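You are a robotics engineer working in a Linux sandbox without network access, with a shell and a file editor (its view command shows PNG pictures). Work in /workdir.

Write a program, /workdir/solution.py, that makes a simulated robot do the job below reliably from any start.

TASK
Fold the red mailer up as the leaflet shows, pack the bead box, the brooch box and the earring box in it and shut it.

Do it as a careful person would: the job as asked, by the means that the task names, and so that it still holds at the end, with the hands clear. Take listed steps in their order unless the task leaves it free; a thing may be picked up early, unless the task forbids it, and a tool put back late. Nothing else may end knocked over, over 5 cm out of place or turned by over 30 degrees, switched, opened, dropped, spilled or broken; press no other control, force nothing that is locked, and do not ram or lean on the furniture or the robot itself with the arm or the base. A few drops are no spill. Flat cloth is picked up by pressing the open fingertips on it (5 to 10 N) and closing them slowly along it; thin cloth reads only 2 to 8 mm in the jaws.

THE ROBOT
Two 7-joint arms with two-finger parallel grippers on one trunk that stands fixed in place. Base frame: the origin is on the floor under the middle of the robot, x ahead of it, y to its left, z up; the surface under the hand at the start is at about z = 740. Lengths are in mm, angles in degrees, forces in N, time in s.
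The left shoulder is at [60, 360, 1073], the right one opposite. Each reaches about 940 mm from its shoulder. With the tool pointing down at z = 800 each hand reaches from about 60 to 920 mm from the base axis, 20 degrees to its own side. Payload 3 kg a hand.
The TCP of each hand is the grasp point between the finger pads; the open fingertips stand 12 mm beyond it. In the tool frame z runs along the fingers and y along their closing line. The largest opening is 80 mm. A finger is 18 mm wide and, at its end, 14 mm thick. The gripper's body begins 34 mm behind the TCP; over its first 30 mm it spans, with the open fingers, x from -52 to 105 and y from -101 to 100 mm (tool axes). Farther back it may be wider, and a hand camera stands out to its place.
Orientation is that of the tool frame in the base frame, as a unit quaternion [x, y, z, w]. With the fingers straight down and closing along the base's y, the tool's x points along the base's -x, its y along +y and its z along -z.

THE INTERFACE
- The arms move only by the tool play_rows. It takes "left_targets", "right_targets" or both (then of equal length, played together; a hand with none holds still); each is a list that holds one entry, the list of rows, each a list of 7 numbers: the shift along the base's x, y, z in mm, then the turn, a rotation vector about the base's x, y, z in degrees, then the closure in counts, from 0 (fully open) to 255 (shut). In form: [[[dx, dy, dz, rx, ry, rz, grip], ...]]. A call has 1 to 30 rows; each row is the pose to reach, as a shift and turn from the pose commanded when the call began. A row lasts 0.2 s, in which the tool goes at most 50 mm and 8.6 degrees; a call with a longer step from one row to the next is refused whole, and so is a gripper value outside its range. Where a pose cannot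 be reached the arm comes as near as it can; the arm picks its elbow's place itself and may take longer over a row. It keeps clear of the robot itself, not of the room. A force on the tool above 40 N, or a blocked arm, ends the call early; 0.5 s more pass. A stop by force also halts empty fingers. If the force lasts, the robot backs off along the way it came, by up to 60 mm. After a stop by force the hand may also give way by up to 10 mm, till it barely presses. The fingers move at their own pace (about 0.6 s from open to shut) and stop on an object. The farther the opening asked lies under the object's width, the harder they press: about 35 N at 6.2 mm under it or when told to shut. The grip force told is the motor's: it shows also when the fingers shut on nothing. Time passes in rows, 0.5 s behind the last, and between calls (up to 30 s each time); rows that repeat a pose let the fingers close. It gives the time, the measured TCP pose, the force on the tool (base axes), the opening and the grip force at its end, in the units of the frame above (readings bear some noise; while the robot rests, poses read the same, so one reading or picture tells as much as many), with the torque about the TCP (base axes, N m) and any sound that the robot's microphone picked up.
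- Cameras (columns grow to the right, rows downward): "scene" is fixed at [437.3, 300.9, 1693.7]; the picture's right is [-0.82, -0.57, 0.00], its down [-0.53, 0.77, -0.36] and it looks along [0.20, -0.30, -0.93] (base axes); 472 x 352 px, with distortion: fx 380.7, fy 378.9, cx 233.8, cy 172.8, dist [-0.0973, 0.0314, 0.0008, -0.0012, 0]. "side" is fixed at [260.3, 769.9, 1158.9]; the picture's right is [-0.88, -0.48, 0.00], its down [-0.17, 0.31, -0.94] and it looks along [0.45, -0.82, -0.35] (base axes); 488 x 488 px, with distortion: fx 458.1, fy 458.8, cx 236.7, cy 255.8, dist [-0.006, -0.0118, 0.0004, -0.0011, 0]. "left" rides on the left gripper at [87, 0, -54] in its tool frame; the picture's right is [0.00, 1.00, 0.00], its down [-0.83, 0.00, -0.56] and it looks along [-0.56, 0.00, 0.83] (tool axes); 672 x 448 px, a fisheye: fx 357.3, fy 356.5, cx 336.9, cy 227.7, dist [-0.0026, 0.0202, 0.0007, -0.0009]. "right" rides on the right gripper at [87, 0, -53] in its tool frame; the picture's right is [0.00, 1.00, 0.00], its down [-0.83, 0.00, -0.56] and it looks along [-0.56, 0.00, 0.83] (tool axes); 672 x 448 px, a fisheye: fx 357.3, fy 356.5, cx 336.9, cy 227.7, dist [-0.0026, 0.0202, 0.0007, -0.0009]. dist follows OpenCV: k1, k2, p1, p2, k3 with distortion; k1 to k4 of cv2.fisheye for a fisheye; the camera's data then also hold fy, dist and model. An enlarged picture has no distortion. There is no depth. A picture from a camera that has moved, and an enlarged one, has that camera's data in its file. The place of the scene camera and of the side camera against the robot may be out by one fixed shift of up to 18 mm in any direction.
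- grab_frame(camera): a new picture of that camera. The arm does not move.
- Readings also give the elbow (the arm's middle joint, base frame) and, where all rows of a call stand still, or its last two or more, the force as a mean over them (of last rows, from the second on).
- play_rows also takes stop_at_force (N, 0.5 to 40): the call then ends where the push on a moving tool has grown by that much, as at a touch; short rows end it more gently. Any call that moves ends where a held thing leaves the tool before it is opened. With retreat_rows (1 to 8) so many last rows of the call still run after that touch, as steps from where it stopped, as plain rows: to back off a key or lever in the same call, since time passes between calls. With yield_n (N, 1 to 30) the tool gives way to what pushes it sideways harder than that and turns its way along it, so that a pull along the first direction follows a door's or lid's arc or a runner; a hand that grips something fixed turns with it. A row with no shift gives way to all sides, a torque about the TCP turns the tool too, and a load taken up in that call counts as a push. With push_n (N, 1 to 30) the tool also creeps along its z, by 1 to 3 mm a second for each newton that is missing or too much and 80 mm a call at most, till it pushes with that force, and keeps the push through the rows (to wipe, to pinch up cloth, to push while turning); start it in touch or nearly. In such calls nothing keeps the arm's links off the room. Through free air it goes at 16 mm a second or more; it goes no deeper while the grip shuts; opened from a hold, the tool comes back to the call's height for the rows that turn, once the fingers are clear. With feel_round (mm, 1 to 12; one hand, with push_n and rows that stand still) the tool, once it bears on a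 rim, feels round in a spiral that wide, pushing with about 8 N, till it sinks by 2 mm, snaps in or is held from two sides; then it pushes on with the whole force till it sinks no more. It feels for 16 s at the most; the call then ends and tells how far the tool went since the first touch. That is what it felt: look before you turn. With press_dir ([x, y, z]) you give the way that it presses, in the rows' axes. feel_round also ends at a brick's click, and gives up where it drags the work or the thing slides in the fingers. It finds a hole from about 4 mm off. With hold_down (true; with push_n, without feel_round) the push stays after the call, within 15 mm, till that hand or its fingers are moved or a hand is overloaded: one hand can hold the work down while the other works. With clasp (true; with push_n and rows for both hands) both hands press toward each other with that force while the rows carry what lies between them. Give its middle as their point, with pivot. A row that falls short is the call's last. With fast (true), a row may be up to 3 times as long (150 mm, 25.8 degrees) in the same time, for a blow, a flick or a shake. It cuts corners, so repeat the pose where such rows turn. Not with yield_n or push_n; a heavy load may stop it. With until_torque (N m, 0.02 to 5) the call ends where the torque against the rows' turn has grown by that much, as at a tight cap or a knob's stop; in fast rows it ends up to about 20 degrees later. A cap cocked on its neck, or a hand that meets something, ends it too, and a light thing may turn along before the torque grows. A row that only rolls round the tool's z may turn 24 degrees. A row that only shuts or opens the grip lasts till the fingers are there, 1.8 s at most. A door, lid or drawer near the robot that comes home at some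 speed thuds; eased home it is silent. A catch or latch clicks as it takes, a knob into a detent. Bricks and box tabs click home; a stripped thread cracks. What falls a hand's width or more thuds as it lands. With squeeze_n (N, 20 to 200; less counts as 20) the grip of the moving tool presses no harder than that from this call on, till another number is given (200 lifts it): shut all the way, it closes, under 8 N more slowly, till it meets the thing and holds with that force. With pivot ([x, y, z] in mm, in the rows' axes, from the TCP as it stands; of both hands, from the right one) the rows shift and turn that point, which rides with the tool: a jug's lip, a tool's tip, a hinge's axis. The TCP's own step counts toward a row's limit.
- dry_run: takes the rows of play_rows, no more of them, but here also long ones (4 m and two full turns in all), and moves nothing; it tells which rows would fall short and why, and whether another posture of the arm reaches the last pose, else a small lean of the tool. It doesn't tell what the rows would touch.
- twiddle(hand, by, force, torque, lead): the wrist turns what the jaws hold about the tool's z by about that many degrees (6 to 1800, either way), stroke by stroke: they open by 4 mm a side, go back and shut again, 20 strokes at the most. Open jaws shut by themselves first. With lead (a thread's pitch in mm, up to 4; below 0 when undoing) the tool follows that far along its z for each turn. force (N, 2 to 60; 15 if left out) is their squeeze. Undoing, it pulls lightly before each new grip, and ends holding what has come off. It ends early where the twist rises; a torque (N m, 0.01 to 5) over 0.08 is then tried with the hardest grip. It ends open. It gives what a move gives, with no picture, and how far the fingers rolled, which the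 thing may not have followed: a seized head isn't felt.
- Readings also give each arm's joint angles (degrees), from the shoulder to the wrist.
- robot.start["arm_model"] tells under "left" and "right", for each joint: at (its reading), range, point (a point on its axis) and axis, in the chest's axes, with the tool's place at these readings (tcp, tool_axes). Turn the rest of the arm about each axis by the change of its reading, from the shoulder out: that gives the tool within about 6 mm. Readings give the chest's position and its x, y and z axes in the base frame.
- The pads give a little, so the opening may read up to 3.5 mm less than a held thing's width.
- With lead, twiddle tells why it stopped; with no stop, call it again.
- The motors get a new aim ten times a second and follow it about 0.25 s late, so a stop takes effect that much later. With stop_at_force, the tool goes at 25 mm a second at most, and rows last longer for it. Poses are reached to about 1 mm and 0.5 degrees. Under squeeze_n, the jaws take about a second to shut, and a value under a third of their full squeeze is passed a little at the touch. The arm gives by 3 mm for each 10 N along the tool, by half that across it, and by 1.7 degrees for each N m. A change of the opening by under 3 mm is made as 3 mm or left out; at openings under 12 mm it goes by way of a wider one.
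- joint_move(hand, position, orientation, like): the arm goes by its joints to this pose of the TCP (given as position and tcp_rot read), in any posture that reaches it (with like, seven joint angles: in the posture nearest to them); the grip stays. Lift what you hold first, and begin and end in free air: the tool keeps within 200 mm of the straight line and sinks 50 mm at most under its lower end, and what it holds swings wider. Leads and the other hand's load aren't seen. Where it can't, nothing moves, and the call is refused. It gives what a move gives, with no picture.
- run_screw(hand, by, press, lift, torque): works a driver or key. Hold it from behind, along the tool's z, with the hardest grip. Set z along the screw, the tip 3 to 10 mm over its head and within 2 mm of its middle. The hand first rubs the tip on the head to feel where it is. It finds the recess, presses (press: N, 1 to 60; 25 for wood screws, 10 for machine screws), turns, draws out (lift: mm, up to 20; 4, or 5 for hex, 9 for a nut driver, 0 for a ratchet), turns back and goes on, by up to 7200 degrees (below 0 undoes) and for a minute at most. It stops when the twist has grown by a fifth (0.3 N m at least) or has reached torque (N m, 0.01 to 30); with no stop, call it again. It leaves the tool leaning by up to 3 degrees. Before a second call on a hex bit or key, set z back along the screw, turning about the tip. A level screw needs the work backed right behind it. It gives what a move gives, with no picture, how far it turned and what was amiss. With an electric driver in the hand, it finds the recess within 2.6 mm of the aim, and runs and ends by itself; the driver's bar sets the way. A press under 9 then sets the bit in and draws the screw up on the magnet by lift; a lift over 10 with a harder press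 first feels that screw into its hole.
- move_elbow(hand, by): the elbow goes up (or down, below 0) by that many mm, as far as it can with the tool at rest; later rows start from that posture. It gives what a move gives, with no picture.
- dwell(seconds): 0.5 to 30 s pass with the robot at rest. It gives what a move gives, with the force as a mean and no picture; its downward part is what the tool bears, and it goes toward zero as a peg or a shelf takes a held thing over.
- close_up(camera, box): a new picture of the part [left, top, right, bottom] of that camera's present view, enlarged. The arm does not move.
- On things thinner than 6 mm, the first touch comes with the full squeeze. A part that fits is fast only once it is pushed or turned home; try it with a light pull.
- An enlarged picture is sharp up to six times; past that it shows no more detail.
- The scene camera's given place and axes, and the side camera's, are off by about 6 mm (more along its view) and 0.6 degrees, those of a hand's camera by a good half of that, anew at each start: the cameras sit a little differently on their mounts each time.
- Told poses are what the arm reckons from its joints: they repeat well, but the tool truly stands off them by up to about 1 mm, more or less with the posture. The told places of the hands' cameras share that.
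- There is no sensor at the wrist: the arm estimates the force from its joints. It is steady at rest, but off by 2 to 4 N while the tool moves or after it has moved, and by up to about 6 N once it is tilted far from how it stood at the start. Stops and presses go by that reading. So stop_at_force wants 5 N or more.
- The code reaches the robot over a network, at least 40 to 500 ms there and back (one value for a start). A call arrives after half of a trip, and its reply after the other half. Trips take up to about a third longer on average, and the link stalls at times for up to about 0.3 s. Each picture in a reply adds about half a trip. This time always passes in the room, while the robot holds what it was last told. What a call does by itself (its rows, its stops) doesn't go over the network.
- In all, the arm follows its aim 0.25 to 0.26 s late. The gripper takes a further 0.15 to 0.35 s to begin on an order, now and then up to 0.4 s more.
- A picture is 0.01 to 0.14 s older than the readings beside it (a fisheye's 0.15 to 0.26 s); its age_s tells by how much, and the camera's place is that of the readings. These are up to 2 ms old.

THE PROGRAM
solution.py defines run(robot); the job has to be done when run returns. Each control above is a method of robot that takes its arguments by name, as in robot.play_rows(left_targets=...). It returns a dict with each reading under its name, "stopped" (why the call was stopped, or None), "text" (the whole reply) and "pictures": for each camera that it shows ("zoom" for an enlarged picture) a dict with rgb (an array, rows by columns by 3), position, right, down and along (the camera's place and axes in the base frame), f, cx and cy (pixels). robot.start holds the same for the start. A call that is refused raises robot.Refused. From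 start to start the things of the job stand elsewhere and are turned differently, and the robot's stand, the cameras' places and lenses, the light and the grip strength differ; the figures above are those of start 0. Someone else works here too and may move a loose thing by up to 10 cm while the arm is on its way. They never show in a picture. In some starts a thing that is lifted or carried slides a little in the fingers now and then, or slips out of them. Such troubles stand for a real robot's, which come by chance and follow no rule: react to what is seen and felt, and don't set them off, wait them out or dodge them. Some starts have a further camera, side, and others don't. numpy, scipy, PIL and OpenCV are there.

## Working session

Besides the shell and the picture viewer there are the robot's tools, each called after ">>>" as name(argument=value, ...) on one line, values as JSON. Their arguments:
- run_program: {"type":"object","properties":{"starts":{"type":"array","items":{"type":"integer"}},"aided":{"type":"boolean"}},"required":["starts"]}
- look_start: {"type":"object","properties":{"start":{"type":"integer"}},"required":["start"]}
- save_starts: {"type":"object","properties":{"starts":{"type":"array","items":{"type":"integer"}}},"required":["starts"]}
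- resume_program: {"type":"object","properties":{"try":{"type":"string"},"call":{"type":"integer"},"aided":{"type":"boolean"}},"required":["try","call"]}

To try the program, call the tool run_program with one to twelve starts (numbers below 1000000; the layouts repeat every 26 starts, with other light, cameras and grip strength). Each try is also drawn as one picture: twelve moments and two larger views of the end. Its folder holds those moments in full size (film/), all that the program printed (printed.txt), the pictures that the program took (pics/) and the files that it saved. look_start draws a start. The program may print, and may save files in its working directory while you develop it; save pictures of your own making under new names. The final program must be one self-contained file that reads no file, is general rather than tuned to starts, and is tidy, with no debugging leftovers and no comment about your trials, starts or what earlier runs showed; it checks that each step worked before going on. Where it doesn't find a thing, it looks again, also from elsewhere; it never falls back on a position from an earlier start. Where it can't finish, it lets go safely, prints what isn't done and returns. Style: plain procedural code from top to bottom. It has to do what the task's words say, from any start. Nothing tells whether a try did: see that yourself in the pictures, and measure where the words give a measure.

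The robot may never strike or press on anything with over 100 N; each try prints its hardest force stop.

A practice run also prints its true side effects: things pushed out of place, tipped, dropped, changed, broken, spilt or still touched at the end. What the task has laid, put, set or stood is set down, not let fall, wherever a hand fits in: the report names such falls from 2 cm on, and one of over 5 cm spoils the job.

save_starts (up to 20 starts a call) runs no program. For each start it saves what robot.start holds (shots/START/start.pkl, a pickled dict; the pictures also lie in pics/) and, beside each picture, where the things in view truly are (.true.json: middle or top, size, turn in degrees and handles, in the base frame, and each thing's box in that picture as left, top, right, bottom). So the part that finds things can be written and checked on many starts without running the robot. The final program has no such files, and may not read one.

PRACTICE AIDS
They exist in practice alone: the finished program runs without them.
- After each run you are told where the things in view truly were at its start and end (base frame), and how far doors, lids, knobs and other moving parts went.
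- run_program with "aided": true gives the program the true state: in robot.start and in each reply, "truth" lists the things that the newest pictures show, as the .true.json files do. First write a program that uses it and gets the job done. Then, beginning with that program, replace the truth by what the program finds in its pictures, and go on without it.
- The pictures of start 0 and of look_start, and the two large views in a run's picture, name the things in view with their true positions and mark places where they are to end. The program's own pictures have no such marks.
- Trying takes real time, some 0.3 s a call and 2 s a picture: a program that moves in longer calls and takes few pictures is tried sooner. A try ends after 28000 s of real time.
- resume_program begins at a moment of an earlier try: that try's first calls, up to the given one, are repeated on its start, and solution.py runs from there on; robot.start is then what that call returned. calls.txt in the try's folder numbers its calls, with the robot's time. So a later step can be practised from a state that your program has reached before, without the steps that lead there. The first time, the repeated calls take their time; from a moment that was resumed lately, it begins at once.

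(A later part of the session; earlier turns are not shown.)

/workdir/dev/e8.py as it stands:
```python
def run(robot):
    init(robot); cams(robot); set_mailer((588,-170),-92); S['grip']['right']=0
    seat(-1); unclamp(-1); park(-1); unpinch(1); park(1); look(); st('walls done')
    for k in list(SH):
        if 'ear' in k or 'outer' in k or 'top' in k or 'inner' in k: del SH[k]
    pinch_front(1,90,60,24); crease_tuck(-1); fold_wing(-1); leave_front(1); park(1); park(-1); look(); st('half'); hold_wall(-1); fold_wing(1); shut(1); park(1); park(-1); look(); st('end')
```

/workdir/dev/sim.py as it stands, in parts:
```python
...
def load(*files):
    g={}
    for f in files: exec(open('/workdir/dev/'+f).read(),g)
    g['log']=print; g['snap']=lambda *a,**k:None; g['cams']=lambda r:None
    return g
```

```bash
cd /workdir/dev; cat sim.py kin.py; cat top.py; cat mk.sh last.sh; ls ../runs | tail -8; tail -3 e8.py; cat l10.py
```

```text
"""rough stand-in for the robot and the mailer, for trying paths"""
import numpy as np, mujoco, cv2, pickle, copy
from scipy.spatial.transform import Rotation as Rot
from scipy.spatial import ConvexHull
import kin
A=np.array; T=2.7
def mir(P): return [(-u,v) for u,v in P]
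def rect(u0,u1,v0,v1): return [(u0,v0),(u1,v0),(u1,v1),(u0,v1)]
PAN=[('base',None,None,None,rect(-87,87,-50.3,50.3),0),
 ('front wall','base',(0,-51.5),(-1,0),rect(-84,84,-114.5,-52.8),170),
 ('back wall','base',(0,51.5),(1,0),rect(-84,84,52.8,113.3),170),
 ('lid','back wall',(0,114.6),(1,0),rect(-77,77,115.9,213),154),
 ('tuck flap','lid',(0,214),(1,0),[(-73.5,215.3),(73.5,215.3),(73.5,252),(69,264),(57,271),(-57,271),(-69,264),(-73.5,252)],147)]
ear=[(86.3,54.8),(128,54.8),(132.5,59),(132.5,97.7),(106.5,111.2),(86.3,112.7)]
wing=[(78.3,118),(92,122),(106,130),(118,143),(127,160),(131,175),(132,190),(78.3,210)]
for s,n in((1,'right'),(-1,'left')):
    f=(lambda P:P) if s>0 else mir; ax=(0,-s)
    PAN+=[(n+' front ear','front wall',(85*s,-83),ax,f([(u,-v) for u,v in ear]),58),(n+' back ear','back wall',(85*s,83),ax,f(ear),58),
      (n+' outer wall','base',(88.3*s,0),ax,f(rect(89.6,150.5,-53,53)),106),(n+' wall top',n+' outer wall',(151.3*s,0),ax,f(rect(152,157.5,-49,49)),100),
      (n+' inner wall',n+' wall top',(158.2*s,0),ax,f([(159,-49),(219.3,-46),(219.3,46),(159,49)]),98),(n+' lid wing','lid',(77*s,164),ax,f(wing),92)]
def box(x0,x1,y0,y1,z0,z1): return [(x,y,z) for x in(x0,x1) for y in(y0,y1) for z in(z0,z1)]
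def cyl(r,z0,z1): return [(r*np.cos(a),r*np.sin(a),z) for a in np.arange(12)*np.pi/6 for z in(z0,z1)]
HAND={'body':box(-22,22,-101,101,-34,-40)+box(-31,31,-100,100,-45,-100),'blk':box(-52,-28,-19,19,-43,-85),
 'cam':[(87+a*0.83+b*0.56,y,-54+a*0.56-b*0.83) for a in(-14,14) for b in(0,26) for y in(-15,15)],
 'rod':box(30,36,-4,4,-100,-108)+box(88,94,-4,4,-66,-74),'wrist':cyl(50,-100,-290)}
FING=[(x,y,z) for x,z in((-9,9.5),(9,9.5),(-6.5,12),(6.5,12)) for y in(0,14)]+box(-9,9,0,1,-6,-5)+box(-10.5,10.5,8,25,-25,-40)
from scipy.spatial import cKDTree
CLOUD=[];CN=[]
for n,P in HAND.items():
    P=A(P,float); hl=ConvexHull(P); rg=np.random.default_rng(0)
    for t in hl.simplices:
        ar=np.linalg.norm(np.cross(P[t[1]]-P[t[0]],P[t[2]]-P[t[0]]))/2
        Q=np.vstack([P[t[:1]],rg.dirichlet([1,1,1],int(ar/150)+1)@P[t]]); CLOUD+=list(Q); CN+=[n]*len(Q)
CLOUD=A(CLOUD)
def vs(P): return ' '.join(f'{c/1000:.5f}' for p in P for c in p)
class Refused(Exception): pass
class Robot:
    Refused=Refused
    def __init__(s,c=(575,-190),yaw=-95,mu=1.0,k=0.22,setf=0.55,peak=0.55,ik=False,boxes=()):
        s.k=k; s.setf=setf; s.peak=peak; s.ik=ik; s.shots=[]; s.worst={}
        assets=''; s.mesh={}
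        def mesh(n,P,extra=''):
            nonlocal assets; assets+=f'<mesh name="{n}" vertex="{vs(P)}"/>'; s.mesh[n]=A(P,float); return f'<geom name="{n}" type="mesh" mesh="{n}" {extra}/>'
        def body(p):
            n,par,piv,ax,P,L=p; area=ConvexHull(P).volume
            x=f'<body name="{n}"'+(f' pos="{c[0]/1000} {c[1]/1000} {(740+T/2)/1000}" euler="0 0 {yaw}"><freejoint/>' if par is None else
              f'><joint name="{n}" pos="{piv[0]/1000} {piv[1]/1000} 0" axis="{ax[0]} {ax[1]} 0" stiffness="{k*5.73*L/170}" damping="{0.006*L/170}" frictionloss="{0.008*L/170}" armature="2e-5" range="-60 178"/>')
            x+=mesh(n,[(u,v,z) for u,v in P for z in(-T/2,T/2)],f'mass="{area*0.5e-6}"')
            return x+''.join(body(q) for q in PAN if q[1]==n)+'</body>'
        w=body(PAN[0])
        for h in('left','right'):
            ct=f'contype="2" conaffinity="1" friction="{mu}"'
            w+=f'<body name="{h}0" gravcomp="1"><inertial pos="0 0 0" mass="0.5" diaginertia=".003 .003 .003"/>'+''.join(f'<joint name="{h}{i}" type="slide" axis="{a}" stiffness="6700" damping="130"/>' for i,a in enumerate(('1 0 0','0 1 0','0 0 1')))
            w+=f'<joint name="{h}b" type="ball" stiffness="34" damping="0.7"/><body name="{h}" gravcomp="1"><inertial pos="0 0 0" mass="0.5" diaginertia=".003 .003 .003"/><joint name="{h}z" type="slide" axis="0 0 1" stiffness="6700" damping="130"/>'
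            w+=''.join(mesh(h+' '+n,P,ct) for n,P in HAND.items())
            for sg in(1,-1): w+=f'<body name="{h}f{sg}" gravcomp="1"><joint name="{h}f{sg}" type="slide" axis="0 {sg} 0" damping="60" armature="0.2"/>'+mesh(f'{h} finger{sg}',[(x,y*sg,z) for x,y,z in FING],ct+' mass="0.05"')+''.join(f'<geom name="{h} pad{sg}{x}{z}" type="sphere" size="0.002" pos="{x/1000} {sg*0.0017} {z/1000}" mass="0.001" {ct}/>' for x in(-7,7) for z in(-4,10))+'</body>'
            w+='</body></body>'
        for i,(p,a,sz) in enumerate(boxes):
            w+=f'<body name="box{i}" pos="{p[0]/1000} {p[1]/1000} 0.748" euler="0 0 {a}"><freejoint/>'+mesh(f'box{i}',box(-sz[0]/2,sz[0]/2,-sz[1]/2,sz[1]/2,-8,8),'mass="0.025"')+'</body>'
        act=''.join(f'<position joint="{h}f1" kp="22000" forcerange="-70 70"/>' for h in('left','right'))
        eq=''.join(f'<joint joint1="{h}f1" joint2="{h}f-1" solref="0.002 1"/>' for h in('left','right'))
        xml=f'''<mujoco><option timestep="0.001" integrator="implicitfast" cone="elliptic" impratio="30"><flag multiccd="enable"/></option>
        <default><geom friction="{min(mu,0.6)}" solref="0.003 1" solimp="0.97 0.995 0.001"/></default><asset>{assets}</asset>
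        <worldbody><geom name="table" type="plane" size="2 2 .1" pos="0 0 0.74"/>{w}</worldbody><equality>{eq}</equality><actuator>{act}</actuator></mujoco>'''
        s.m=m=mujoco.MjModel.from_xml_string(xml); s.d=mujoco.MjData(m)
        s.hq=A([m.joint(p[0]).qposadr[0] for p in PAN[1:]]); s.names=[p[0] for p in PAN[1:]]; s.top=np.zeros(len(s.hq)); s.rest=s.top*0; s.locked={}; s.hj=A([m.joint(p[0]).id for p in PAN[1:]]); s.My=A([p[5] for p in PAN[1:]])*k/170
        s.cmd={'left':(A([533.9,313.6,991.7]),Rot.from_quat([0,1,0,0])),'right':(A([555.,-180.8,995.8]),Rot.from_quat([0,1,0,0]))}
        s.w={'left':80.,'right':80.}; s.wt=dict(s.w); s.q={h:A(kin.AM[h]['at'],float) for h in s.w}
        for h in s.cmd:
            s.aim(h,*s.cmd[h]); a=m.joint(h+'0').qposadr[0]; s.d.qpos[a:a+7]=m.qpos_spring[a:a+7]; s.d.qpos[a+8:a+10]=0.04
        s.d.ctrl[:]=0.04; s.notes=[]; s.run(0.2); s.start=s.reply()
    def aim(s,h,p,R):
        a=s.m.joint(h+'0').qposadr[0]; q=R.as_quat(); s.m.qpos_spring[a:a+3]=p/1000; s.m.qpos_spring[a+3:a+7]=q[[3,0,1,2]]
    def law(s):
        t=np.degrees(s.top); t2=np.maximum(t,17); now=np.degrees(s.d.qpos[s.hq])
        s.rest=np.maximum(s.rest,0.5*np.maximum(0,t-7)); s.rest+=np.maximum(0,0.6*(now-4)-s.rest)*(t>14)*0.005/3.5
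        s.m.qpos_spring[s.hq]=np.radians(s.rest)
        s.m.jnt_stiffness[s.hj]=s.My*(1+s.peak*np.exp(-(t2-17)/30))/np.radians(t2-s.setf*(t2-7))
    def force(s,h):
        a=s.m.joint(h+'0').qposadr[0]; v=s.m.joint(h+'0').dofadr[0]
        return 6700*(s.d.qpos[a:a+3]-s.m.qpos_spring[a:a+3])+130*s.d.qvel[v:v+3]
    def run(s,t,f=None):
        n=int(round(t/0.005)); m,d=s.m,s.d
        for i in range(n):
            if f: f((i+1)/n)
            for j,h in enumerate(('left','right')):
                s.w[h]+=np.clip(s.wt[h]-s.w[h],-0.65,0.65); d.ctrl[j]=s.w[h]/2000
            mujoco.mj_step(m,d,5)
            s.top=np.maximum(s.top,d.qpos[s.hq]); s.law()
            for side in('left','right'):
                ii=[s.names.index(side+n) for n in(' outer wall',' wall top',' inner wall')]; a=np.degrees(d.qpos[s.hq[ii]])
                if side not in s.locked and a[0]>84 and a.sum()>265: s.locked[side]=ii; s.notes.append('click '+side)
                if side in s.locked:
                    m.qpos_spring[s.hq[ii]]=np.pi/2
                    for k in ii: m.jnt_stiffness[m.joint(s.names[k]).id]=3
        for i in range(d.ncon):
            c=d.contact[i]; a,b=m.geom(c.geom1).name,m.geom(c.geom2).name
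            if any(k in a+b for k in(' body',' blk',' cam',' rod',' wrist')):
                F=np.zeros(6); mujoco.mj_contactForce(m,d,i,F); k=a+'/'+b
                if F[0]>0.05: s.worst[k]=max(s.worst.get(k,0),round(F[0],1))
    def gap(s):
        Q=[CLOUD@s.d.body(h).xmat.reshape(3,3).T+s.d.body(h).xpos*1000 for h in('left','right')]
        d,j=cKDTree(Q[0]).query(Q[1],distance_upper_bound=40); i=d.argmin()
        return (d[i]/1000,CN[j[i]],CN[i]) if np.isfinite(d[i]) else (1,)
    def reply(s,stopped=None):
        m,d=s.m,s.d; r={'clock':round(d.time,1),'stopped':stopped,'pictures':{}}
        for h in s.cmd:
            b=d.body(h); r[h+'_position']=b.xpos*1000; r[h+'_tcp_rot']=b.xquat[[1,2,3,0]].copy(); r[h+'_ft_force']=s.force(h)
            r[h+'_grip_width']=float(d.joint(h+'f1').qpos[0]+d.joint(h+'f-1').qpos[0])*1000
        b=d.body('base'); R=b.xmat.reshape(3,3)
        r['truth']=[{'name':'red mailer','centre':b.xpos*1000,'yaw':np.degrees(np.arctan2(R[1,0],R[0,0])),'tilt':int(round(np.degrees(np.arccos(min(1,R[2,2])))))}]
        r['truth']+=[{'name':'red mailer '+n,'now':np.degrees(d.qpos[q]),'pivot':d.joint(n).xanchor*1000} for n,q in zip(s.names,s.hq)]
        if s.worst: s.notes.append('hit '+str({k:float(v) for k,v in s.worst.items()})); s.worst={}
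        r['text']='\n'.join(s.notes+([stopped] if stopped else [])) or 'clock'; s.notes=[]
        return r
    def play_rows(s,left_targets=None,right_targets=None,**kw):
        rows={h:A(v[0]) for h,v in(('left',left_targets),('right',right_targets)) if v}; c0=dict(s.cmd); stop=None; bad={}; near=(1,)
        for i in range(len(next(iter(rows.values())))):
            old=dict(s.cmd); dr={}
            for h,v in rows.items():
                if 'push_n' in kw: z=A(kw.get('press_dir',old[h][1].as_matrix()[:,2]),float); c0[h]=(c0[h][0]+z*np.clip(0.15*(kw['push_n']+s.force(h)@z),-3,3),c0[h][1])
                s.cmd[h]=(c0[h][0]+v[i,:3],Rot.from_rotvec(v[i,3:6],degrees=True)*c0[h][1]); s.wt[h]=80*(1-v[i,6]/255)
                dr[h]=(s.cmd[h][1]*old[h][1].inv()).as_rotvec()
                if np.linalg.norm(s.cmd[h][0]-old[h][0])>50.01 or np.linalg.norm(dr[h])>np.radians(24.1): raise Refused('long row')
                if s.ik:
                    s.q[h],e,er,pts=kin.ik(h,s.cmd[h][0],s.cmd[h][1].as_matrix(),s.q[h],10)
                    if e>3 or er>2 or pts[5][2]<800: bad[h]=(round(e),round(er),np.round(s.q[h]).astype(int).tolist(),int(pts[5][2]))
            qs={h:(Rot.from_rotvec(np.outer(np.arange(1,41)/40,dr[h]))*old[h][1]).as_quat()[:,[3,0,1,2]] for h in rows}
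            ad={h:s.m.joint(h+'0').qposadr[0] for h in rows}
            def f(t):
                for h in rows:
                    a=ad[h]; s.m.qpos_spring[a:a+3]=(old[h][0]+t*(s.cmd[h][0]-old[h][0]))/1000; s.m.qpos_spring[a+3:a+7]=qs[h][int(round(t*40))-1]
            s.run(0.2,f); near=min(near,s.gap()) if i%2==0 else near
            for h in s.cmd:
                if np.linalg.norm(s.force(h))>45: stop=f'force {h} row {i} {np.round(s.force(h))}'
            if stop:
                for h in s.cmd: s.cmd[h]=(s.d.body(h).xpos*1000,s.cmd[h][1]); s.aim(h,*s.cmd[h])
                break
        if bad: s.notes.append(f'IK {bad}')
        if near[0]<0.03: s.notes.append(f'hands near {near[0]*1000:.0f} {near[1:]}')
        s.run(0.5); return s.reply(stop)
    def dwell(s,seconds): s.run(seconds); return s.reply()
    def preset(s,d):
        for n,a in d.items():
            i=s.names.index(n); s.top[i]=np.radians(a); s.rest[i]=0.6*(a-4); s.law(); s.d.qpos[s.hq[i]]=s.m.qpos_spring[s.hq[i]]
        s.run(0.3); s.start=s.reply()
    def state(s): return copy.deepcopy((s.d.qpos,s.m.qpos_spring,s.m.jnt_stiffness,s.top,s.rest,s.locked,s.cmd,s.w,s.wt,s.q))
    def restore(s,x):
        s.d.qpos[:],s.m.qpos_spring[:],s.m.jnt_stiffness[:],s.top,s.rest,s.locked,s.cmd,s.w,s.wt,s.q=copy.deepcopy(x); s.d.qvel[:]=0; s.run(0.1); s.start=s.reply()
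    def shot(s,tag,views=((-50,28),),focus=(0,20,60),k=0.85,n=360):
        b=s.d.body('base'); Rb=b.xmat.reshape(3,3); yaw=np.degrees(np.arctan2(Rb[1,0],Rb[0,0])); Rm=Rot.from_euler('z',yaw,degrees=True).as_matrix(); c=A([*b.xpos[:2]*1000,740])+Rm@A(focus,float)
        for az,el in views:
            a,e=np.radians(az),np.radians(el); eye=Rm@A([np.cos(a)*np.cos(e),np.sin(a)*np.cos(e),np.sin(e)]); rt=Rm@A([-np.sin(a),np.cos(a),0]); up=np.cross(eye,rt)
            im=np.full((n,n,3),225,np.uint8); zb=np.full((n,n),-1e9); X,Y=np.meshgrid(np.arange(n),np.arange(n))
            for name,P in s.mesh.items():
                bb=s.d.body(s.m.geom(name).bodyid[0]); Q=(P@bb.xmat.reshape(3,3).T+bb.xpos*1000-c)@A([rt,-up,eye]).T*k+[n/2,n/2,0]; hull=ConvexHull(Q)
                col=A((60,60,200) if name in s.names or name=='base' else (60,160,60) if name.startswith('box') else (90,90,90) if 'finger' in name or 'cam' in name or 'blk' in name else (220,190,150) if 'left' in name else (170,220,220))
                for tri,eq in zip(hull.simplices,hull.equations):
                    if eq[2]<0.02: continue
                    mk=np.zeros((n,n),np.uint8); cv2.fillConvexPoly(mk,np.round(Q[tri,:2]*8).astype(np.int32),1,shift=3); mk=mk>0
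                    z=np.minimum(-(eq[0]*X[mk]+eq[1]*Y[mk]+eq[3])/eq[2],Q[tri,2].max()); ok=z>zb[mk]; yy,xx=Y[mk][ok],X[mk][ok]; zb[yy,xx]=z[ok]
                    im[yy,xx]=col*(0.62+0.38*(eq[:3]@[-0.45,-0.7,0.55]))
            cv2.putText(im,tag,(4,14),0,0.5,(0,0,0),1); s.shots.append(im)
    def sheet(s,f='/workdir/v/s.png',per=4):
        I=s.shots+[s.shots[0]*0]*(-len(s.shots)%per); cv2.imwrite(f,np.vstack([np.hstack(I[i:i+per]) for i in range(0,len(I),per)]))
def load(*files):
    g={}
    for f in files: exec(open('/workdir/dev/'+f).read(),g)
    g['log']=print; g['snap']=lambda *a,**k:None; g['cams']=lambda r:None
    return g
from lib0 import *
_S=pickle.load(open('/workdir/shots/0/start.pkl','rb')); AM=_S['arm_model']; CH=A([0,0,1073.])
def _rod(a,t):
    K=A([[0,-a[2],a[1]],[a[2],0,-a[0]],[-a[1],a[0],0]]); return np.eye(3)+np.sin(t)*K+(1-np.cos(t))*K@K
def fk(h,q):
    m=AM[h]; R=np.eye(3); t=CH.copy(); pts=[];ax=[]
    for i in range(7):
        a=unit(m['axis'][i]); p=A(m['point'][i]); pts.append(R@p+t); ax.append(R@a)
        Ri=_rod(a,np.radians(q[i]-m['at'][i])); t=t+R@(p-Ri@p); R=R@Ri
    return R@A(m['tcp'])+t,R@A(m['tool_axes']).T,A(pts),A(ax)
def ik(h,p,R,q0=None,it=60):
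    m=AM[h]; lim=A(m['range']); q=A(m['at'] if q0 is None else q0,float).copy(); mid=lim.mean(1); half=(lim[:,1]-lim[:,0])/2
    for k in range(it):
        p1,R1,pts,ax=fk(h,q)
        e=np.r_[(p-p1)/300,Rot.from_matrix(R@R1.T).as_rotvec()]
        J=np.vstack([np.cross(ax,p1-pts).T/300,ax.T])
        n=np.linalg.norm(e); e=e*min(1,0.3/(n+1e-9))
        Ji=J.T@np.linalg.inv(J@J.T+1e-3*np.eye(6))
        s=(q-mid)/half; g=-0.15*s**7-0.01*s*A([1,0,1,0,1,0,0])
        dq=Ji@e+(np.eye(7)-Ji@J)@g*(k<it-8)
        q=np.clip(q+np.degrees(dq),lim[:,0]+2,lim[:,1]-2)
        if n<1e-3 and k>6: break
    p1,R1,pts,ax=fk(h,q)
    return q,np.linalg.norm(p-p1),np.degrees(Rot.from_matrix(R@R1.T).magnitude()),pts
def reach(h,p,R,q0=None,turn=None):
    """follow a straight path from q0"""
    q=A(AM[h]['at'] if q0 is None else q0,float); p0,R0,_,_=fk(h,q)
    for pp,RR in interp(p0,R0,p,R,nsteps(p0,R0,p,R,80,20)): q,e,er,pts=ik(h,pp,RR,q,12)
    return ik(h,p,R,q)
def show(tag,h,p,R,q0=None):
    q,e,er,pts=reach(h,p,R,q0)
    print(f"{tag:22s}{h[0]} q{np.round(q).astype(int).tolist()} err {e:.0f}/{er:.0f} elbow{np.round(pts[3]).astype(int).tolist()} wrist{np.round(pts[5]).astype(int).tolist()}")
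    return q
if __name__=='__main__':
    p,R,pts,ax=fk('right',[-1.6,63.7,30.4,72.3,-15.6,85.0,-154.3]); print(p,Rot.from_matrix(R).as_quat(),pts[3])
    show('t','right',p,R,[10,20,4,110,0,56,-100])
    def pose(pos,az,tilt,cam_up=True):
        d=A([np.cos(np.radians(az)),np.sin(np.radians(az)),0]); z=d*np.sin(np.radians(tilt))+A([0,0,-np.cos(np.radians(tilt))])
        return A(pos,float),frame(z,(d+[0,0,1e-3]) if cam_up else -d)
    for pos in([520,-200,790],[620,-250,790]):
      for az in(0,45,90,135,180,-45,-90):
        q=None
        # turn first while upright
        for a in np.linspace(180,az if az<=180 else az,6): q=reach('right',*pose(pos,a,1),q)[0]
        for t in (45,70): q=show(f'{pos[0]} az{az} t{t} camup','right',*pose(pos,az,t),q)
    for pos in([520,-100,790],[620,-170,790]):
      for az in(0,-45,-90,-135):
        q=None
        for a in np.linspace(-180,az,6): q=reach('left',*pose(pos,a,1),q)[0]
        for t in (20,45,70): q=show(f'{pos[0]} az{az} t{t} camup','left',*pose(pos,az,t),q)
from lib0 import *
import glob
I=[]
for k in range(26):
    s=pickle.load(open(f'/workdir/shots/{k}/start.pkl','rb')); c=s['pictures']['scene']
    T={t['name']:t for f in glob.glob(f'/workdir/shots/{k}/pics/*.true.json') for t in (lambda j:j if isinstance(j,list) else j['things'])(json.load(open(f)))}
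    Y,X=np.meshgrid(np.arange(400,-650,-3.5),np.arange(1050,300,-3.5))
    q=project(c,np.stack([X,Y,X*0+740],-1)).reshape(*X.shape,2).astype(np.float32)
    im=cv2.remap(np.ascontiguousarray(c['rgb'][...,::-1]),q[...,0],q[...,1],cv2.INTER_LINEAR)
    px=lambda x,y:(int((400-y)/3.5),int((1050-x)/3.5))
    for x in range(400,1001,100): cv2.line(im,px(x,400),px(x,385),(0,255,255))
    P=[px(*(A([585,-170])+rz(-92)[:2,:2]@p)) for p in((-222,-53),(222,-53),(222,53),(-222,53))]; cv2.polylines(im,[A(P)],True,(0,255,255))
    cv2.putText(im,str(k),(3,16),0,0.6,(0,255,255),2); I.append(im)
    m=T['red mailer']; o=f"{k:2d} M{np.round(m['centre']).astype(int).tolist()} {m['yaw']:.0f} side={'side' in s['pictures']:d} "
    for n in('bead box','brooch box','earring box'):
        if n in T: o+=f" {n[:2]}{np.round(T[n]['centre'][:2]).astype(int).tolist()} {T[n]['yaw']:.0f} {T[n]['size'] if k<1 else ''}"
    print(o,np.round(s['left_position']).astype(int).tolist(),np.round(s['right_position']).astype(int).tolist())
I+=[I[0]*0]*4
cv2.imwrite('/workdir/v/top.png',np.vstack([np.hstack(I[i:i+6]) for i in range(0,30,6)]))
#!/bin/bash
cd /workdir/dev; cat "$@" > ../solution.py
#!/bin/bash
d=$(ls -d /workdir/runs/* | tail -1); echo $d; cat $d/log.txt | cut -c1-${1:-260}
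019_start9
020_start9
021_start9
022_start9
023_start9
024_start9
025_start9
026_start9
    for k in list(SH):
        if 'ear' in k or 'outer' in k or 'top' in k or 'inner' in k: del SH[k]
    pinch_front(1,90,60,24); crease_tuck(-1); fold_wing(-1); leave_front(1); park(1); park(-1); look(); st('half'); hold_wall(-1); fold_wing(1); shut(1); park(1); park(-1); look(); st('end')
import sim,time,pickle,re,sys
g=sim.load('lib0.py','lib1.py','u1.py'); globals().update(g)
r=sim.Robot((590,-171),-92,ik=True); x,cmd,grip=pickle.load(open('B.pkl','rb')); r.restore(x); init(r); S['cmd'],S['grip']=cmd,grip; mailer_truth(); look()
for k in list(SH):
    if 'ear' in k or 'outer' in k or 'top' in k or 'inner' in k: del SH[k]
pinch_front(1,90,60,24); crease_tuck(-1); fold_wing(-1); leave_front(1); park(1); look(); hold_wall(-1); fold_wing(1); shut(1); r.sheet(per=6)
```

```bash
cd /workdir; cat runs/026_start9/calls.txt | awk 'NR>=195 && NR<=245' | cut -c1-160; cat dev/e8.py; cat dev/e7.py; cat dev/e6.py
```

```text
195 396.9 s play_rows
196 398.8 s play_rows
197 400.6 s play_rows
198 400.8 s grab_frame
199 401.1 s grab_frame
200 402.4 s play_rows
201 402.6 s close_up
202 404.0 s play_rows
203 404.2 s close_up
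204 405.9 s play_rows
205 406.1 s close_up
206 407.4 s play_rows
207 407.6 s close_up
208 409.5 s play_rows
209 409.7 s close_up
210 411.4 s play_rows
211 411.5 s close_up
212 412.9 s play_rows
213 413.1 s close_up
214 414.5 s play_rows
215 417.1 s play_rows
216 419.4 s play_rows
217 420.7 s play_rows
218 421.8 s play_rows
219 425.9 s play_rows
220 426.1 s close_up
221 430.2 s play_rows
222 431.5 s play_rows
223 433.0 s play_rows
224 433.2 s close_up
225 437.8 s play_rows
226 439.4 s play_rows
227 440.9 s play_rows
228 446.8 s play_rows
229 451.5 s dwell
230 454.3 s play_rows
231 455.6 s play_rows
232 456.9 s play_rows
233 457.0 s close_up
234 459.6 s play_rows
235 460.8 s play_rows
236 464.9 s play_rows
237 469.8 s play_rows
238 478.4 s dwell
239 481.3 s play_rows
240 482.6 s play_rows
241 483.9 s play_rows
242 488.1 s play_rows
243 493.4 s play_rows
244 493.6 s close_up
245 499.5 s play_rows
def run(robot):
    init(robot); cams(robot); set_mailer((588,-170),-92); S['grip']['right']=0
    seat(-1); unclamp(-1); park(-1); unpinch(1); park(1); look(); st('walls done')
    for k in list(SH):
        if 'ear' in k or 'outer' in k or 'top' in k or 'inner' in k: del SH[k]
    pinch_front(1,90,60,24); crease_tuck(-1); fold_wing(-1); leave_front(1); park(1); park(-1); look(); st('half'); hold_wall(-1); fold_wing(1); shut(1); park(1); park(-1); look(); st('end')
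def run(robot):
    init(robot); cams(robot); mailer_truth(robot.start); look()
    lift_front(); carry((560,-150),-92); look(); raise_back((585,-170),-92); look(); st('seen'); hold_side(-1); look()
    overfold_back(); look(); overfold_front(48); look(); ears(1); snap('side'); release('left'); look()
    hold_side(1); look(); ears(-1); snap('side'); release('right'); park(1); look(); st('ears done')
    raise_flap(1); roll(1); snap('side'); unclamp(1); park(1); unpinch(-1); park(-1); look(); st('end')
def run(robot):
    init(robot); cams(robot); set_mailer((599,-130),-89); look(); st('start')
    h='right'; ln=(12,-5); u=30
    at=lambda a,r,off=7:std(crease(a,r,u,off,-1),0,ln)
    def back(tag): via(h,[at(110,52),at(80,55,15),std([u,-100,90],0,ln)],step=25); st(tag,hands=[h]); dwell(3); st(tag,hands=[h])
    def again(a): via(h,[std([u,-105,45],0,ln),at(90,48),at(112,44),at(125,44),at(a,44)],step=12); st('deep',hands=[h])
    back('first')
    again(144); back('second')
    again(144); dwell(10); st('held',hands=[h]); back('10 s')
    again(144); dwell(30); st('held',hands=[h]); back('30 s')
    again(144)
    for a in(148,152,156,160,164):
        go(h,*at(a,44),step=2); st(f'a{a}',hands=[h])
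        if np.linalg.norm(Fm(h))>28: break
    back('hard')
```

```bash
cd /workdir/dev; python3 top.py; python3 - <<'E'
import json,glob
for f in glob.glob('/workdir/shots/9/pics/*scene*.true.json'):
    j=json.load(open(f)); j=j if isinstance(j,list) else j['things']
    for t in j:
        if 'wall' in t['name'] or 'ear' in t['name'].replace('earring','') : continue
        print(t)
E
```

```text
 0 M[597, -166, 741] -78 side=1  be[576, 173] 136 [55.0, 36.0, 16.0] br[634, 225] 131 [46.0, 46.0, 16.0] ea[693, 276] 127 [50.0, 40.0, 16.0] [534, 314, 992] [555, -181, 996]
 1 M[610, -168, 742] -139 side=1  be[592, 294] 85  br[669, 280] 80  ea[746, 267] 75  [534, 350, 1062] [575, -135, 1066]
 2 M[618, -208, 741] -133 side=1  be[713, 137] -70  br[638, 116] -75  ea[563, 96] -79  [583, 248, 985] [640, -254, 1040]
 3 M[574, -182, 741] -70 side=1  be[588, 165] 138  br[645, 218] 133  ea[702, 272] 129  [582, 249, 1070] [621, -259, 989]
 4 M[599, -128, 741] -107 side=1  be[586, 202] 94  br[664, 200] 89  ea[742, 199] 84  [516, 244, 973] [598, -216, 1031]
 5 M[635, -174, 742] -131 side=1  be[707, 108] -148  br[671, 177] -152  ea[634, 246] -157  [539, 241, 1035] [587, -301, 1014]
 6 M[558, -170, 741] -83 side=1  be[684, 224] -76  br[607, 211] -81  ea[530, 199] -86  [490, 208, 1027] [488, -224, 1030]
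 7 M[633, -189, 741] -87 side=1  be[543, 298] 23  br[567, 224] 18  ea[592, 150] 14  [606, 276, 1050] [572, -185, 1009]
 8 M[631, -169, 742] -119 side=1  be[544, 204] 75  br[617, 178] 70  ea[691, 152] 66  [470, 244, 1012] [556, -186, 984]
 9 M[593, -130, 741] -87 side=1  be[564, 173] 173  br[580, 250] 168  ea[596, 326] 164  [484, 243, 1081] [641, -204, 1014]
10 M[616, -138, 741] -35 side=1  be[698, 197] -76  br[621, 184] -80  ea[544, 171] -85  [500, 208, 1027] [636, -216, 1022]
11 M[614, -186, 741] -75 side=1  be[735, 225] -51  br[671, 181] -55  ea[606, 137] -60  [606, 290, 1065] [462, -249, 1051]
12 M[620, -257, 741] -82 side=1  be[625, 37] -167  br[614, 115] -172  ea[602, 192] -176  [617, 187, 1081] [468, -251, 1014]
13 M[679, -242, 741] -121 side=1  be[846, 38] -138  br[799, 101] -143  ea[752, 163] -148  [641, 158, 1057] [606, -257, 1024]
14 M[622, -246, 741] -104 side=1  be[590, 209] 53  br[648, 157] 48  ea[706, 105] 43  [529, 162, 1047] [546, -321, 1006]
15 M[539, -205, 741] -79 side=1  be[674, 37] 161  br[705, 108] 157  ea[736, 180] 152  [607, 138, 990] [540, -243, 992]
16 M[541, -120, 741] -103 side=1  be[716, 145] -97  br[640, 160] -102  ea[563, 176] -106  [508, 234, 1022] [498, -244, 1070]
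17 M[633, -197, 741] -109 side=1  be[683, 201] -76  br[606, 189] -81  ea[529, 176] -86  [521, 231, 1077] [524, -232, 1047]
18 M[509, -101, 741] -127 side=1  be[732, 210] 44  br[782, 150] 39  ea[831, 90] 35  [501, 254, 1031] [594, -270, 993]
19 M[600, -183, 741] -120 side=1  be[750, 87] -98  br[674, 105] -103  ea[598, 122] -108  [565, 229, 1031] [553, -339, 983]
20 M[578, -208, 741] -83 side=1  be[727, 42] 176  br[739, 119] 171  ea[751, 196] 167  [522, 176, 998] [519, -250, 1032]
21 M[652, -262, 741] -107 side=1  be[544, 178] 46  br[596, 119] 41  ea[648, 60] 37  [598, 180, 1032] [562, -295, 1072]
22 M[600, -195, 741] -125 side=1  be[542, 91] 118  br[614, 121] 113  ea[686, 151] 108  [648, 253, 986] [604, -234, 1023]
23 M[585, -268, 741] -100 side=1  be[515, 139] 111  br[590, 162] 107  ea[664, 184] 102  [582, 136, 1031] [447, -261, 1046]
24 M[682, -206, 741] -129 side=1  be[711, 175] 62  br[776, 132] 57  ea[841, 90] 52  [599, 167, 1069] [594, -294, 1032]
25 M[627, -218, 742] -134 side=1  be[550, 104] 83  br[627, 88] 78  ea[703, 72] 74  [603, 154, 1036] [539, -320, 1024]
{'name': 'red mailer', 'centre': [593.0, -130.0, 741.0], 'size': [176.0, 103.0, 3.0], 'yaw': -87.0, 'tilt': 0, 'foot_top_z': [740.0, 743.0], 'box': [265, 188, 337, 243]}
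{'name': 'bead box', 'centre': [564.0, 173.0, 754.0], 'size': [55.0, 36.0, 16.0], 'yaw': 173.0, 'tilt': 0, 'foot_top_z': [746.0, 762.0], 'box': [182, 175, 204, 198]}
{'name': 'red mailer inside', 'top': [597.0, -130.0, 743.0], 'size': [132.0, 76.0], 'yaw': -87.0}
{'name': 'brooch box', 'centre': [580.0, 250.0, 754.0], 'size': [46.0, 46.0, 16.0], 'yaw': 168.0, 'tilt': 0, 'foot_top_z': [746.0, 762.0], 'box': [159, 163, 182, 183]}
{'name': 'earring box', 'centre': [596.0, 326.0, 754.0], 'size': [50.0, 40.0, 16.0], 'yaw': 164.0, 'tilt': 0, 'foot_top_z': [746.0, 762.0]}
{'name': 'red mailer right lid wing', 'centre': [762.0, -222.0, 741.0], 'handles': [[773.0, -245.0, 741.0]], 'moves': 'turns', 'axis': [-1.0, -0.05, 0.0], 'pivot': [760.0, -199.0, 741.0], 'now': 0.0, 'shut_open': [90.0, 0.0]}
{'name': 'red mailer lid', 'centre': [758.0, -122.0, 741.0], 'moves': 'turns', 'axis': [0.05, -1.0, 0.0], 'pivot': [708.0, -125.0, 741.0], 'now': -0.0, 'shut_open': [90.0, 0.0], 'box': [285, 139, 329, 181]}
```

View /workdir/start0/pics/000_scene.png

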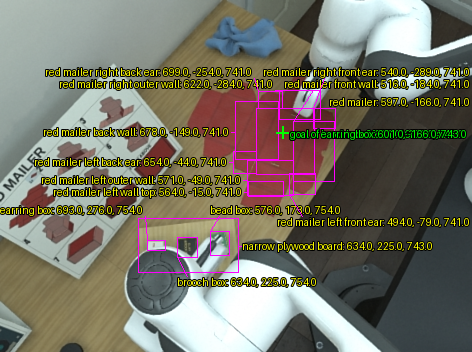

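```bash
cd /workdir; ls v | head -80; ls runs; ls runs/001*/pics runs/002*/pics 2>/dev/null | head -40
```

```text
a.png
b.png
c.png
r0.png
s.png
scenes0.png
scenes1.png
top.png
003_start2
004_start9
005_start9
006_start9
007_start9
008_start9
009_start9
010_start9
011_start9
012_start9
013_start9
014_start9
015_start2
016_start9
017_start9
018_start9
019_start9
020_start9
021_start9
022_start9
023_start9
024_start9
025_start9
026_start9
```

```bash
cd /workdir; for d in runs/02*; do echo $d $(stat -c '%y' $d/calls.txt | cut -c12-19) $(wc -l < $d/calls.txt) $(ls $d | tr '\n' ' '); done; nproc; free -g | head -2; cat runs/020_start9/log.txt | cut -c1-200 | head -70
```

```text
runs/020_start9 00:00:00 150 calls.txt film film.png log.txt pics printed.txt solution.py
runs/021_start9 00:00:00 75 calls.txt film film.png pics printed.txt solution.py
runs/022_start9 00:00:00 96 calls.txt film film.png log.txt pics printed.txt solution.py
runs/023_start9 00:00:00 168 calls.txt film film.png log.txt pics printed.txt solution.py
runs/024_start9 00:00:00 172 calls.txt film film.png log.txt pics printed.txt solution.py
runs/025_start9 00:00:00 291 calls.txt film film.png log.txt pics printed.txt solution.py
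runs/026_start9 00:00:00 301 calls.txt film film.png log.txt pics printed.txt solution.py
2
               total        used        free      shared  buff/cache   available
Mem:               3           0           3           0           0           3
hold t9 r:50,63,8 F4,-8,23 w80  M-0,1,1 y-87 
felt8 t24 l:-36,-165,0 F-1,-7,-1 w79  M-1,2,1 y-87 
arc t28 l:-36,-123,60 F-2,-6,2 w79  M-1,4,1 y-88 F=70
rest t35 l:-36,-178,100 F0,-1,-1 w80 r:50,65,8 F1,-0,20 w80  M-1,4,1 y-88 F=38
pinched t41 l:-35,-70,37 F-1,2,1 w3  M-1,4,1 y-88 F=56
carried t47 l:-34,-73,37 F-2,-0,4 w3  M-1,1,2 y-92 F=57
hold t54 r:61,153,9 F1,-6,18 w76  M-0,0,2 y-92 F=57
swung t59 l:-36,50,144 F1,-5,-1 w3 r:61,154,9 F1,-3,19 w76  M-2,45,53 y-92 F=27 B=80
let go t72 l:-35,-23,118 F-1,-1,-1 w3 r:211,153,39 F-1,2,-1 w76  M-2,18,39 y-92 F=37 B=44
F90 t80 l:-34,-50,45 F-0,-0,7 w3  M-0,1,1 y-92 F=88 B=38
B rest t85 l:-34,-104,87 F-0,-1,-2 w40  M-1,1,1 y-92 F=49
seen t85 l:-33,-106,87 F-0,-1,-2 w40 r:193,128,39 F1,-1,1 w76  M0,-0,1 y-92 F=49
hold t98 l:-181,1,8 F-6,-8,26 w75  M-0,1,2 y-92 
B over t112 r:16,-93,135 F0,1,1 w0  M0,-2,2 y-93 F=48 lid=7
slid t116 r:16,25,35 F-0,2,5 w0  M0,-2,1 y-93 F=48 B=135
down5 t117 r:16,25,33 F-1,-0,9 w0  M0,-2,1 y-93 F=48 B=137
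down9 t118 r:16,25,30 F-0,-1,11 w0  M0,-2,1 y-93 F=48 B=139 Lbe=-5 Rbe=-5
down11 t119 r:16,26,28 F-0,-1,13 w0  M0,-2,1 y-93 F=48 B=140 Lbe=-8 Rbe=-8
down13 t120 r:16,26,27 F1,-1,14 w0  M0,-2,1 y-93 F=48 B=142 Lbe=-10 Rbe=-10
down14 t121 r:16,25,27 F1,-2,14 w0  M0,-2,1 y-93 F=48 B=142 Lbe=-12 Rbe=-12
held t130 r:15,26,26 F-0,-1,12 w0  M1,-2,1 y-93 F=48 B=143 Lbe=-14 Rbe=-14
B rest t134 r:16,135,238 F-2,-0,-1 w0  M1,-3,2 y-93 F=48 B=84
F over t144 r:30,-24,34 F-3,-4,3 w0  M1,6,2 y-91 F=134 B=84
down5 t145 r:30,-22,33 F-2,-1,9 w0  M1,6,1 y-91 F=137 B=84
down8 t146 r:30,-21,32 F-2,-1,11 w0  M1,6,1 y-91 F=139 B=84 Lfe=-4 Rfe=-4
down9 t147 r:30,-21,31 F-3,0,13 w0  M1,6,1 y-91 F=140 B=84 Lfe=-6 Rfe=-6
held t156 r:30,-21,30 F-3,-0,12 w0  M1,6,1 y-92 F=141 B=84 Lfe=-8 Rfe=-8
F rest t158 r:31,-99,90 F-3,1,-0 w0  M1,6,2 y-92 F=83 B=84
ear t168 r:106,1,36 F19,7,6 w41  M-0,-5,6 y-93 Rbe=37 Ro=-11 Rt=5
rest t172 r:168,13,33 F-1,2,0 w60  M-0,-5,2 y-93 Rbe=18
ear t177 r:90,-31,34 F2,1,1 w0  M-1,-3,2 y-92 F=93 Rfe=88 Rbe=18
rest t182 r:167,-57,34 F-1,1,2 w0  M-1,-3,2 y-92 Rfe=48 Rbe=18
ears t184 r:117,0,34 F3,3,-1 w76  M-1,-3,2 y-92 Rfe=48 Rbe=30
both t188 r:69,0,34 F5,1,0 w42  M-1,-3,5 y-92 F=78 B=82 Rfe=127 Rbe=139
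ears rest t199 r:150,0,44 F-1,1,0 w20  M-1,-3,2 y-92 Rfe=75 Rbe=83
hold t210 r:182,1,8 F3,-9,26 w76  M0,-0,2 y-92 Rfe=75 Rbe=83
ear t217 l:-96,-1,33 F-3,-1,-3 w40  M0,-0,2 y-92 Lbe=82 Rfe=75 Rbe=83
rest t222 l:-167,14,33 F-0,-3,-2 w60  M0,-0,2 y-92 Lbe=45 Rfe=75 Rbe=82
ear t227 l:-91,-30,34 F-7,-3,-3 w0  M-0,1,3 y-92 F=92 Lfe=92 Lbe=45 Rfe=75 Rbe=82
rest t232 l:-166,-57,33 F-1,-2,-2 w0  M-0,1,1 y-92 Lfe=50 Lbe=45 Rfe=75 Rbe=82
ears t234 l:-118,1,33 F-3,-2,-2 w76  M-0,1,2 y-92 Lfe=50 Lbe=45 Rfe=75 Rbe=82
both t238 l:-69,0,33 F-5,-2,-2 w42  M-0,1,3 y-92 F=77 B=80 Lfe=136 Lbe=132 Rfe=75 Rbe=82
ears rest t249 l:-150,1,43 F-1,-2,-3 w20  M-0,1,1 y-92 Lfe=80 Lbe=78 Rfe=75 Rbe=82
ears done t257 l:-149,-1,43 F-1,-1,-3 w20 r:260,-19,201 F-2,2,1 w76  M0,-0,2 y-92 F=71 B=74 Lfe=80 Lbe=78
pinched t269 l:-60,-55,42 F1,-1,2 w3  M-1,-1,1 y-92 F=85 B=74 Lfe=80 Lbe=78 Rfe=75 Rbe=82
F90 t275 l:-60,-51,42 F-1,-2,-2 w3  M-2,-1,2 y-93 F=90 B=74 Lfe=80 Lbe=78 Rfe=75
heaved t276 l:-67,-51,67 F-0,-1,-2 w3  M0,-2,31 y-93 F=82 B=74 Lfe=80 Lbe=78 Lo=6 Rfe=75
on shelf t279 l:-59,-51,44 F-1,-2,2 w3 r:187,-29,44 F1,3,1 w0  M0,-0,3 y-93 F=88 B=74 Lfe=80 Lbe=78 Rfe=75 Rbe=82 Ro=20 Rt=9 Ri=7
flap up t282 l:-61,-51,42 F-1,-1,1 w3 r:88,-29,107 F3,1,1 w0  M-2,-1,2 y-92 F=90 Lfe=80 Lbe=78 Rfe=89 Rbe=88 Ro=86 Rt=7 Ri=6
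flap rest t290 r:214,-30,106 F-0,3,2 w0  M-2,-1,2 y-92 F=90 B=74 Lfe=80 Lbe=78 Ro=46
roll t296 r:175,-14,65 F-0,1,1 w0  M-2,-1,2 y-92 F=90 B=74 Lfe=80 Lbe=78 Rfe=86 Rbe=83 Ro=45
roll t298 r:144,-13,79 F2,1,0 w10  M-2,-1,2 y-92 F=90 Lfe=80 Lbe=78 Rfe=87 Rbe=83 Ro=64
roll t299 r:126,-14,80 F1,-1,0 w30  M-2,-1,2 y-92 F=90 Lfe=80 Lbe=78 Rfe=89 Rbe=86 Ro=79
roll t300 r:114,-13,74 F1,-1,2 w50  M-2,-1,2 y-92 F=90 Lfe=80 Lbe=78 Rfe=89 Rbe=89 Ro=90
roll t301 r:96,-14,67 F2,1,3 w55  M-2,-1,2 y-92 F=90 Lfe=80 Lbe=78 Rfe=90 Rbe=90 Ro=90 Rt=22 Ri=13
roll t303 r:76,-14,69 F2,1,1 w52  M-3,-0,2 y-92 F=90 Lfe=80 Lbe=78 Rfe=90 Rbe=92 Ro=90 Rt=43 Ri=11
roll t304 r:70,-14,61 F1,-1,4 w49  M-2,-0,1 y-92 F=90 B=74 Lfe=80 Lbe=78 Rfe=90 Rbe=95 Ro=90 Rt=66 Ri=13
roll t306 r:68,-13,55 F0,-1,4 w46  M-2,-0,1 y-92 F=90 B=75 Lfe=80 Lbe=78 Rfe=90 Rbe=99 Ro=90 Rt=73 Ri=28
roll t308 r:69,-13,47 F0,0,3 w43  M-2,-0,1 y-92 F=90 B=75 Lfe=80 Lbe=78 Rfe=89 Rbe=94 Ro=89 Rt=68 Ri=55
roll t310 r:71,-13,26 F-2,0,2 w40  M-2,-1,2 y-92 F=90 B=75 Lfe=80 Lbe=78 Rfe=89 Rbe=89 Ro=88 Rt=64 Ri=83
w30 t312 r:75,-14,26 F-3,-0,-1 w30  M-1,-1,2 y-92 F=90 B=75 Lfe=80 Lbe=78 Rfe=89 Rbe=89 Ro=89 Rt=60 Ri=94
w22 t313 r:79,-14,25 F-5,0,-1 w23  M-1,-1,2 y-93 F=90 B=75 Lfe=80 Lbe=78 Rfe=89 Rbe=89 Ro=89 Rt=58 Ri=105
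  ! 315.0 stopped in row 2 (right hand): the held thing left the tool; the commanded pose is now the measured one
w16 t315 r:80,-14,26 F-2,-1,0 w18  M-1,-1,1 y-92 F=90 B=75 Lfe=80 Lbe=78 Rfe=90 Rbe=90 Ro=90 Rt=47 Ri=120
w12 t317 r:83,-14,26 F-5,-1,2 w13  M0,-1,1 y-92 F=90 B=76 Lfe=80 Lbe=78 Rfe=90 Rbe=90 Ro=90 Rt=50 Ri=122
w6 t318 r:86,-14,25 F-6,-2,2 w9  M1,-1,2 y-93 F=90 B=76 Lfe=80 Lbe=78 Rfe=90 Rbe=90 Ro=90 Rt=55 Ri=123
rolled t321 l:-59,-52,42 F-2,-1,-0 w3 r:85,-14,130 F-1,0,-2 w36  M-1,-1,2 y-92 F=90 Lfe=80 Lbe=78 Rfe=86 Rbe=83 Ro=50 Rt=36 Ri=71
free t326 l:-59,-52,122 F-2,0,-2 w36 r:260,-20,200 F-1,1,0 w36  M-1,-1,1 y-92 F=83 B=76 Lfe=80 Lbe=78 Rfe=81 Ri=71
end t330 l:-259,-18,201 F2,-1,-0 w36 r:260,-20,200 F-0,-1,1 w36  M-0,-0,1 y-92 Lfe=80 Lbe=78 Rfe=81 Rbe=83 Ro=50 Rt=36 Ri=71
```

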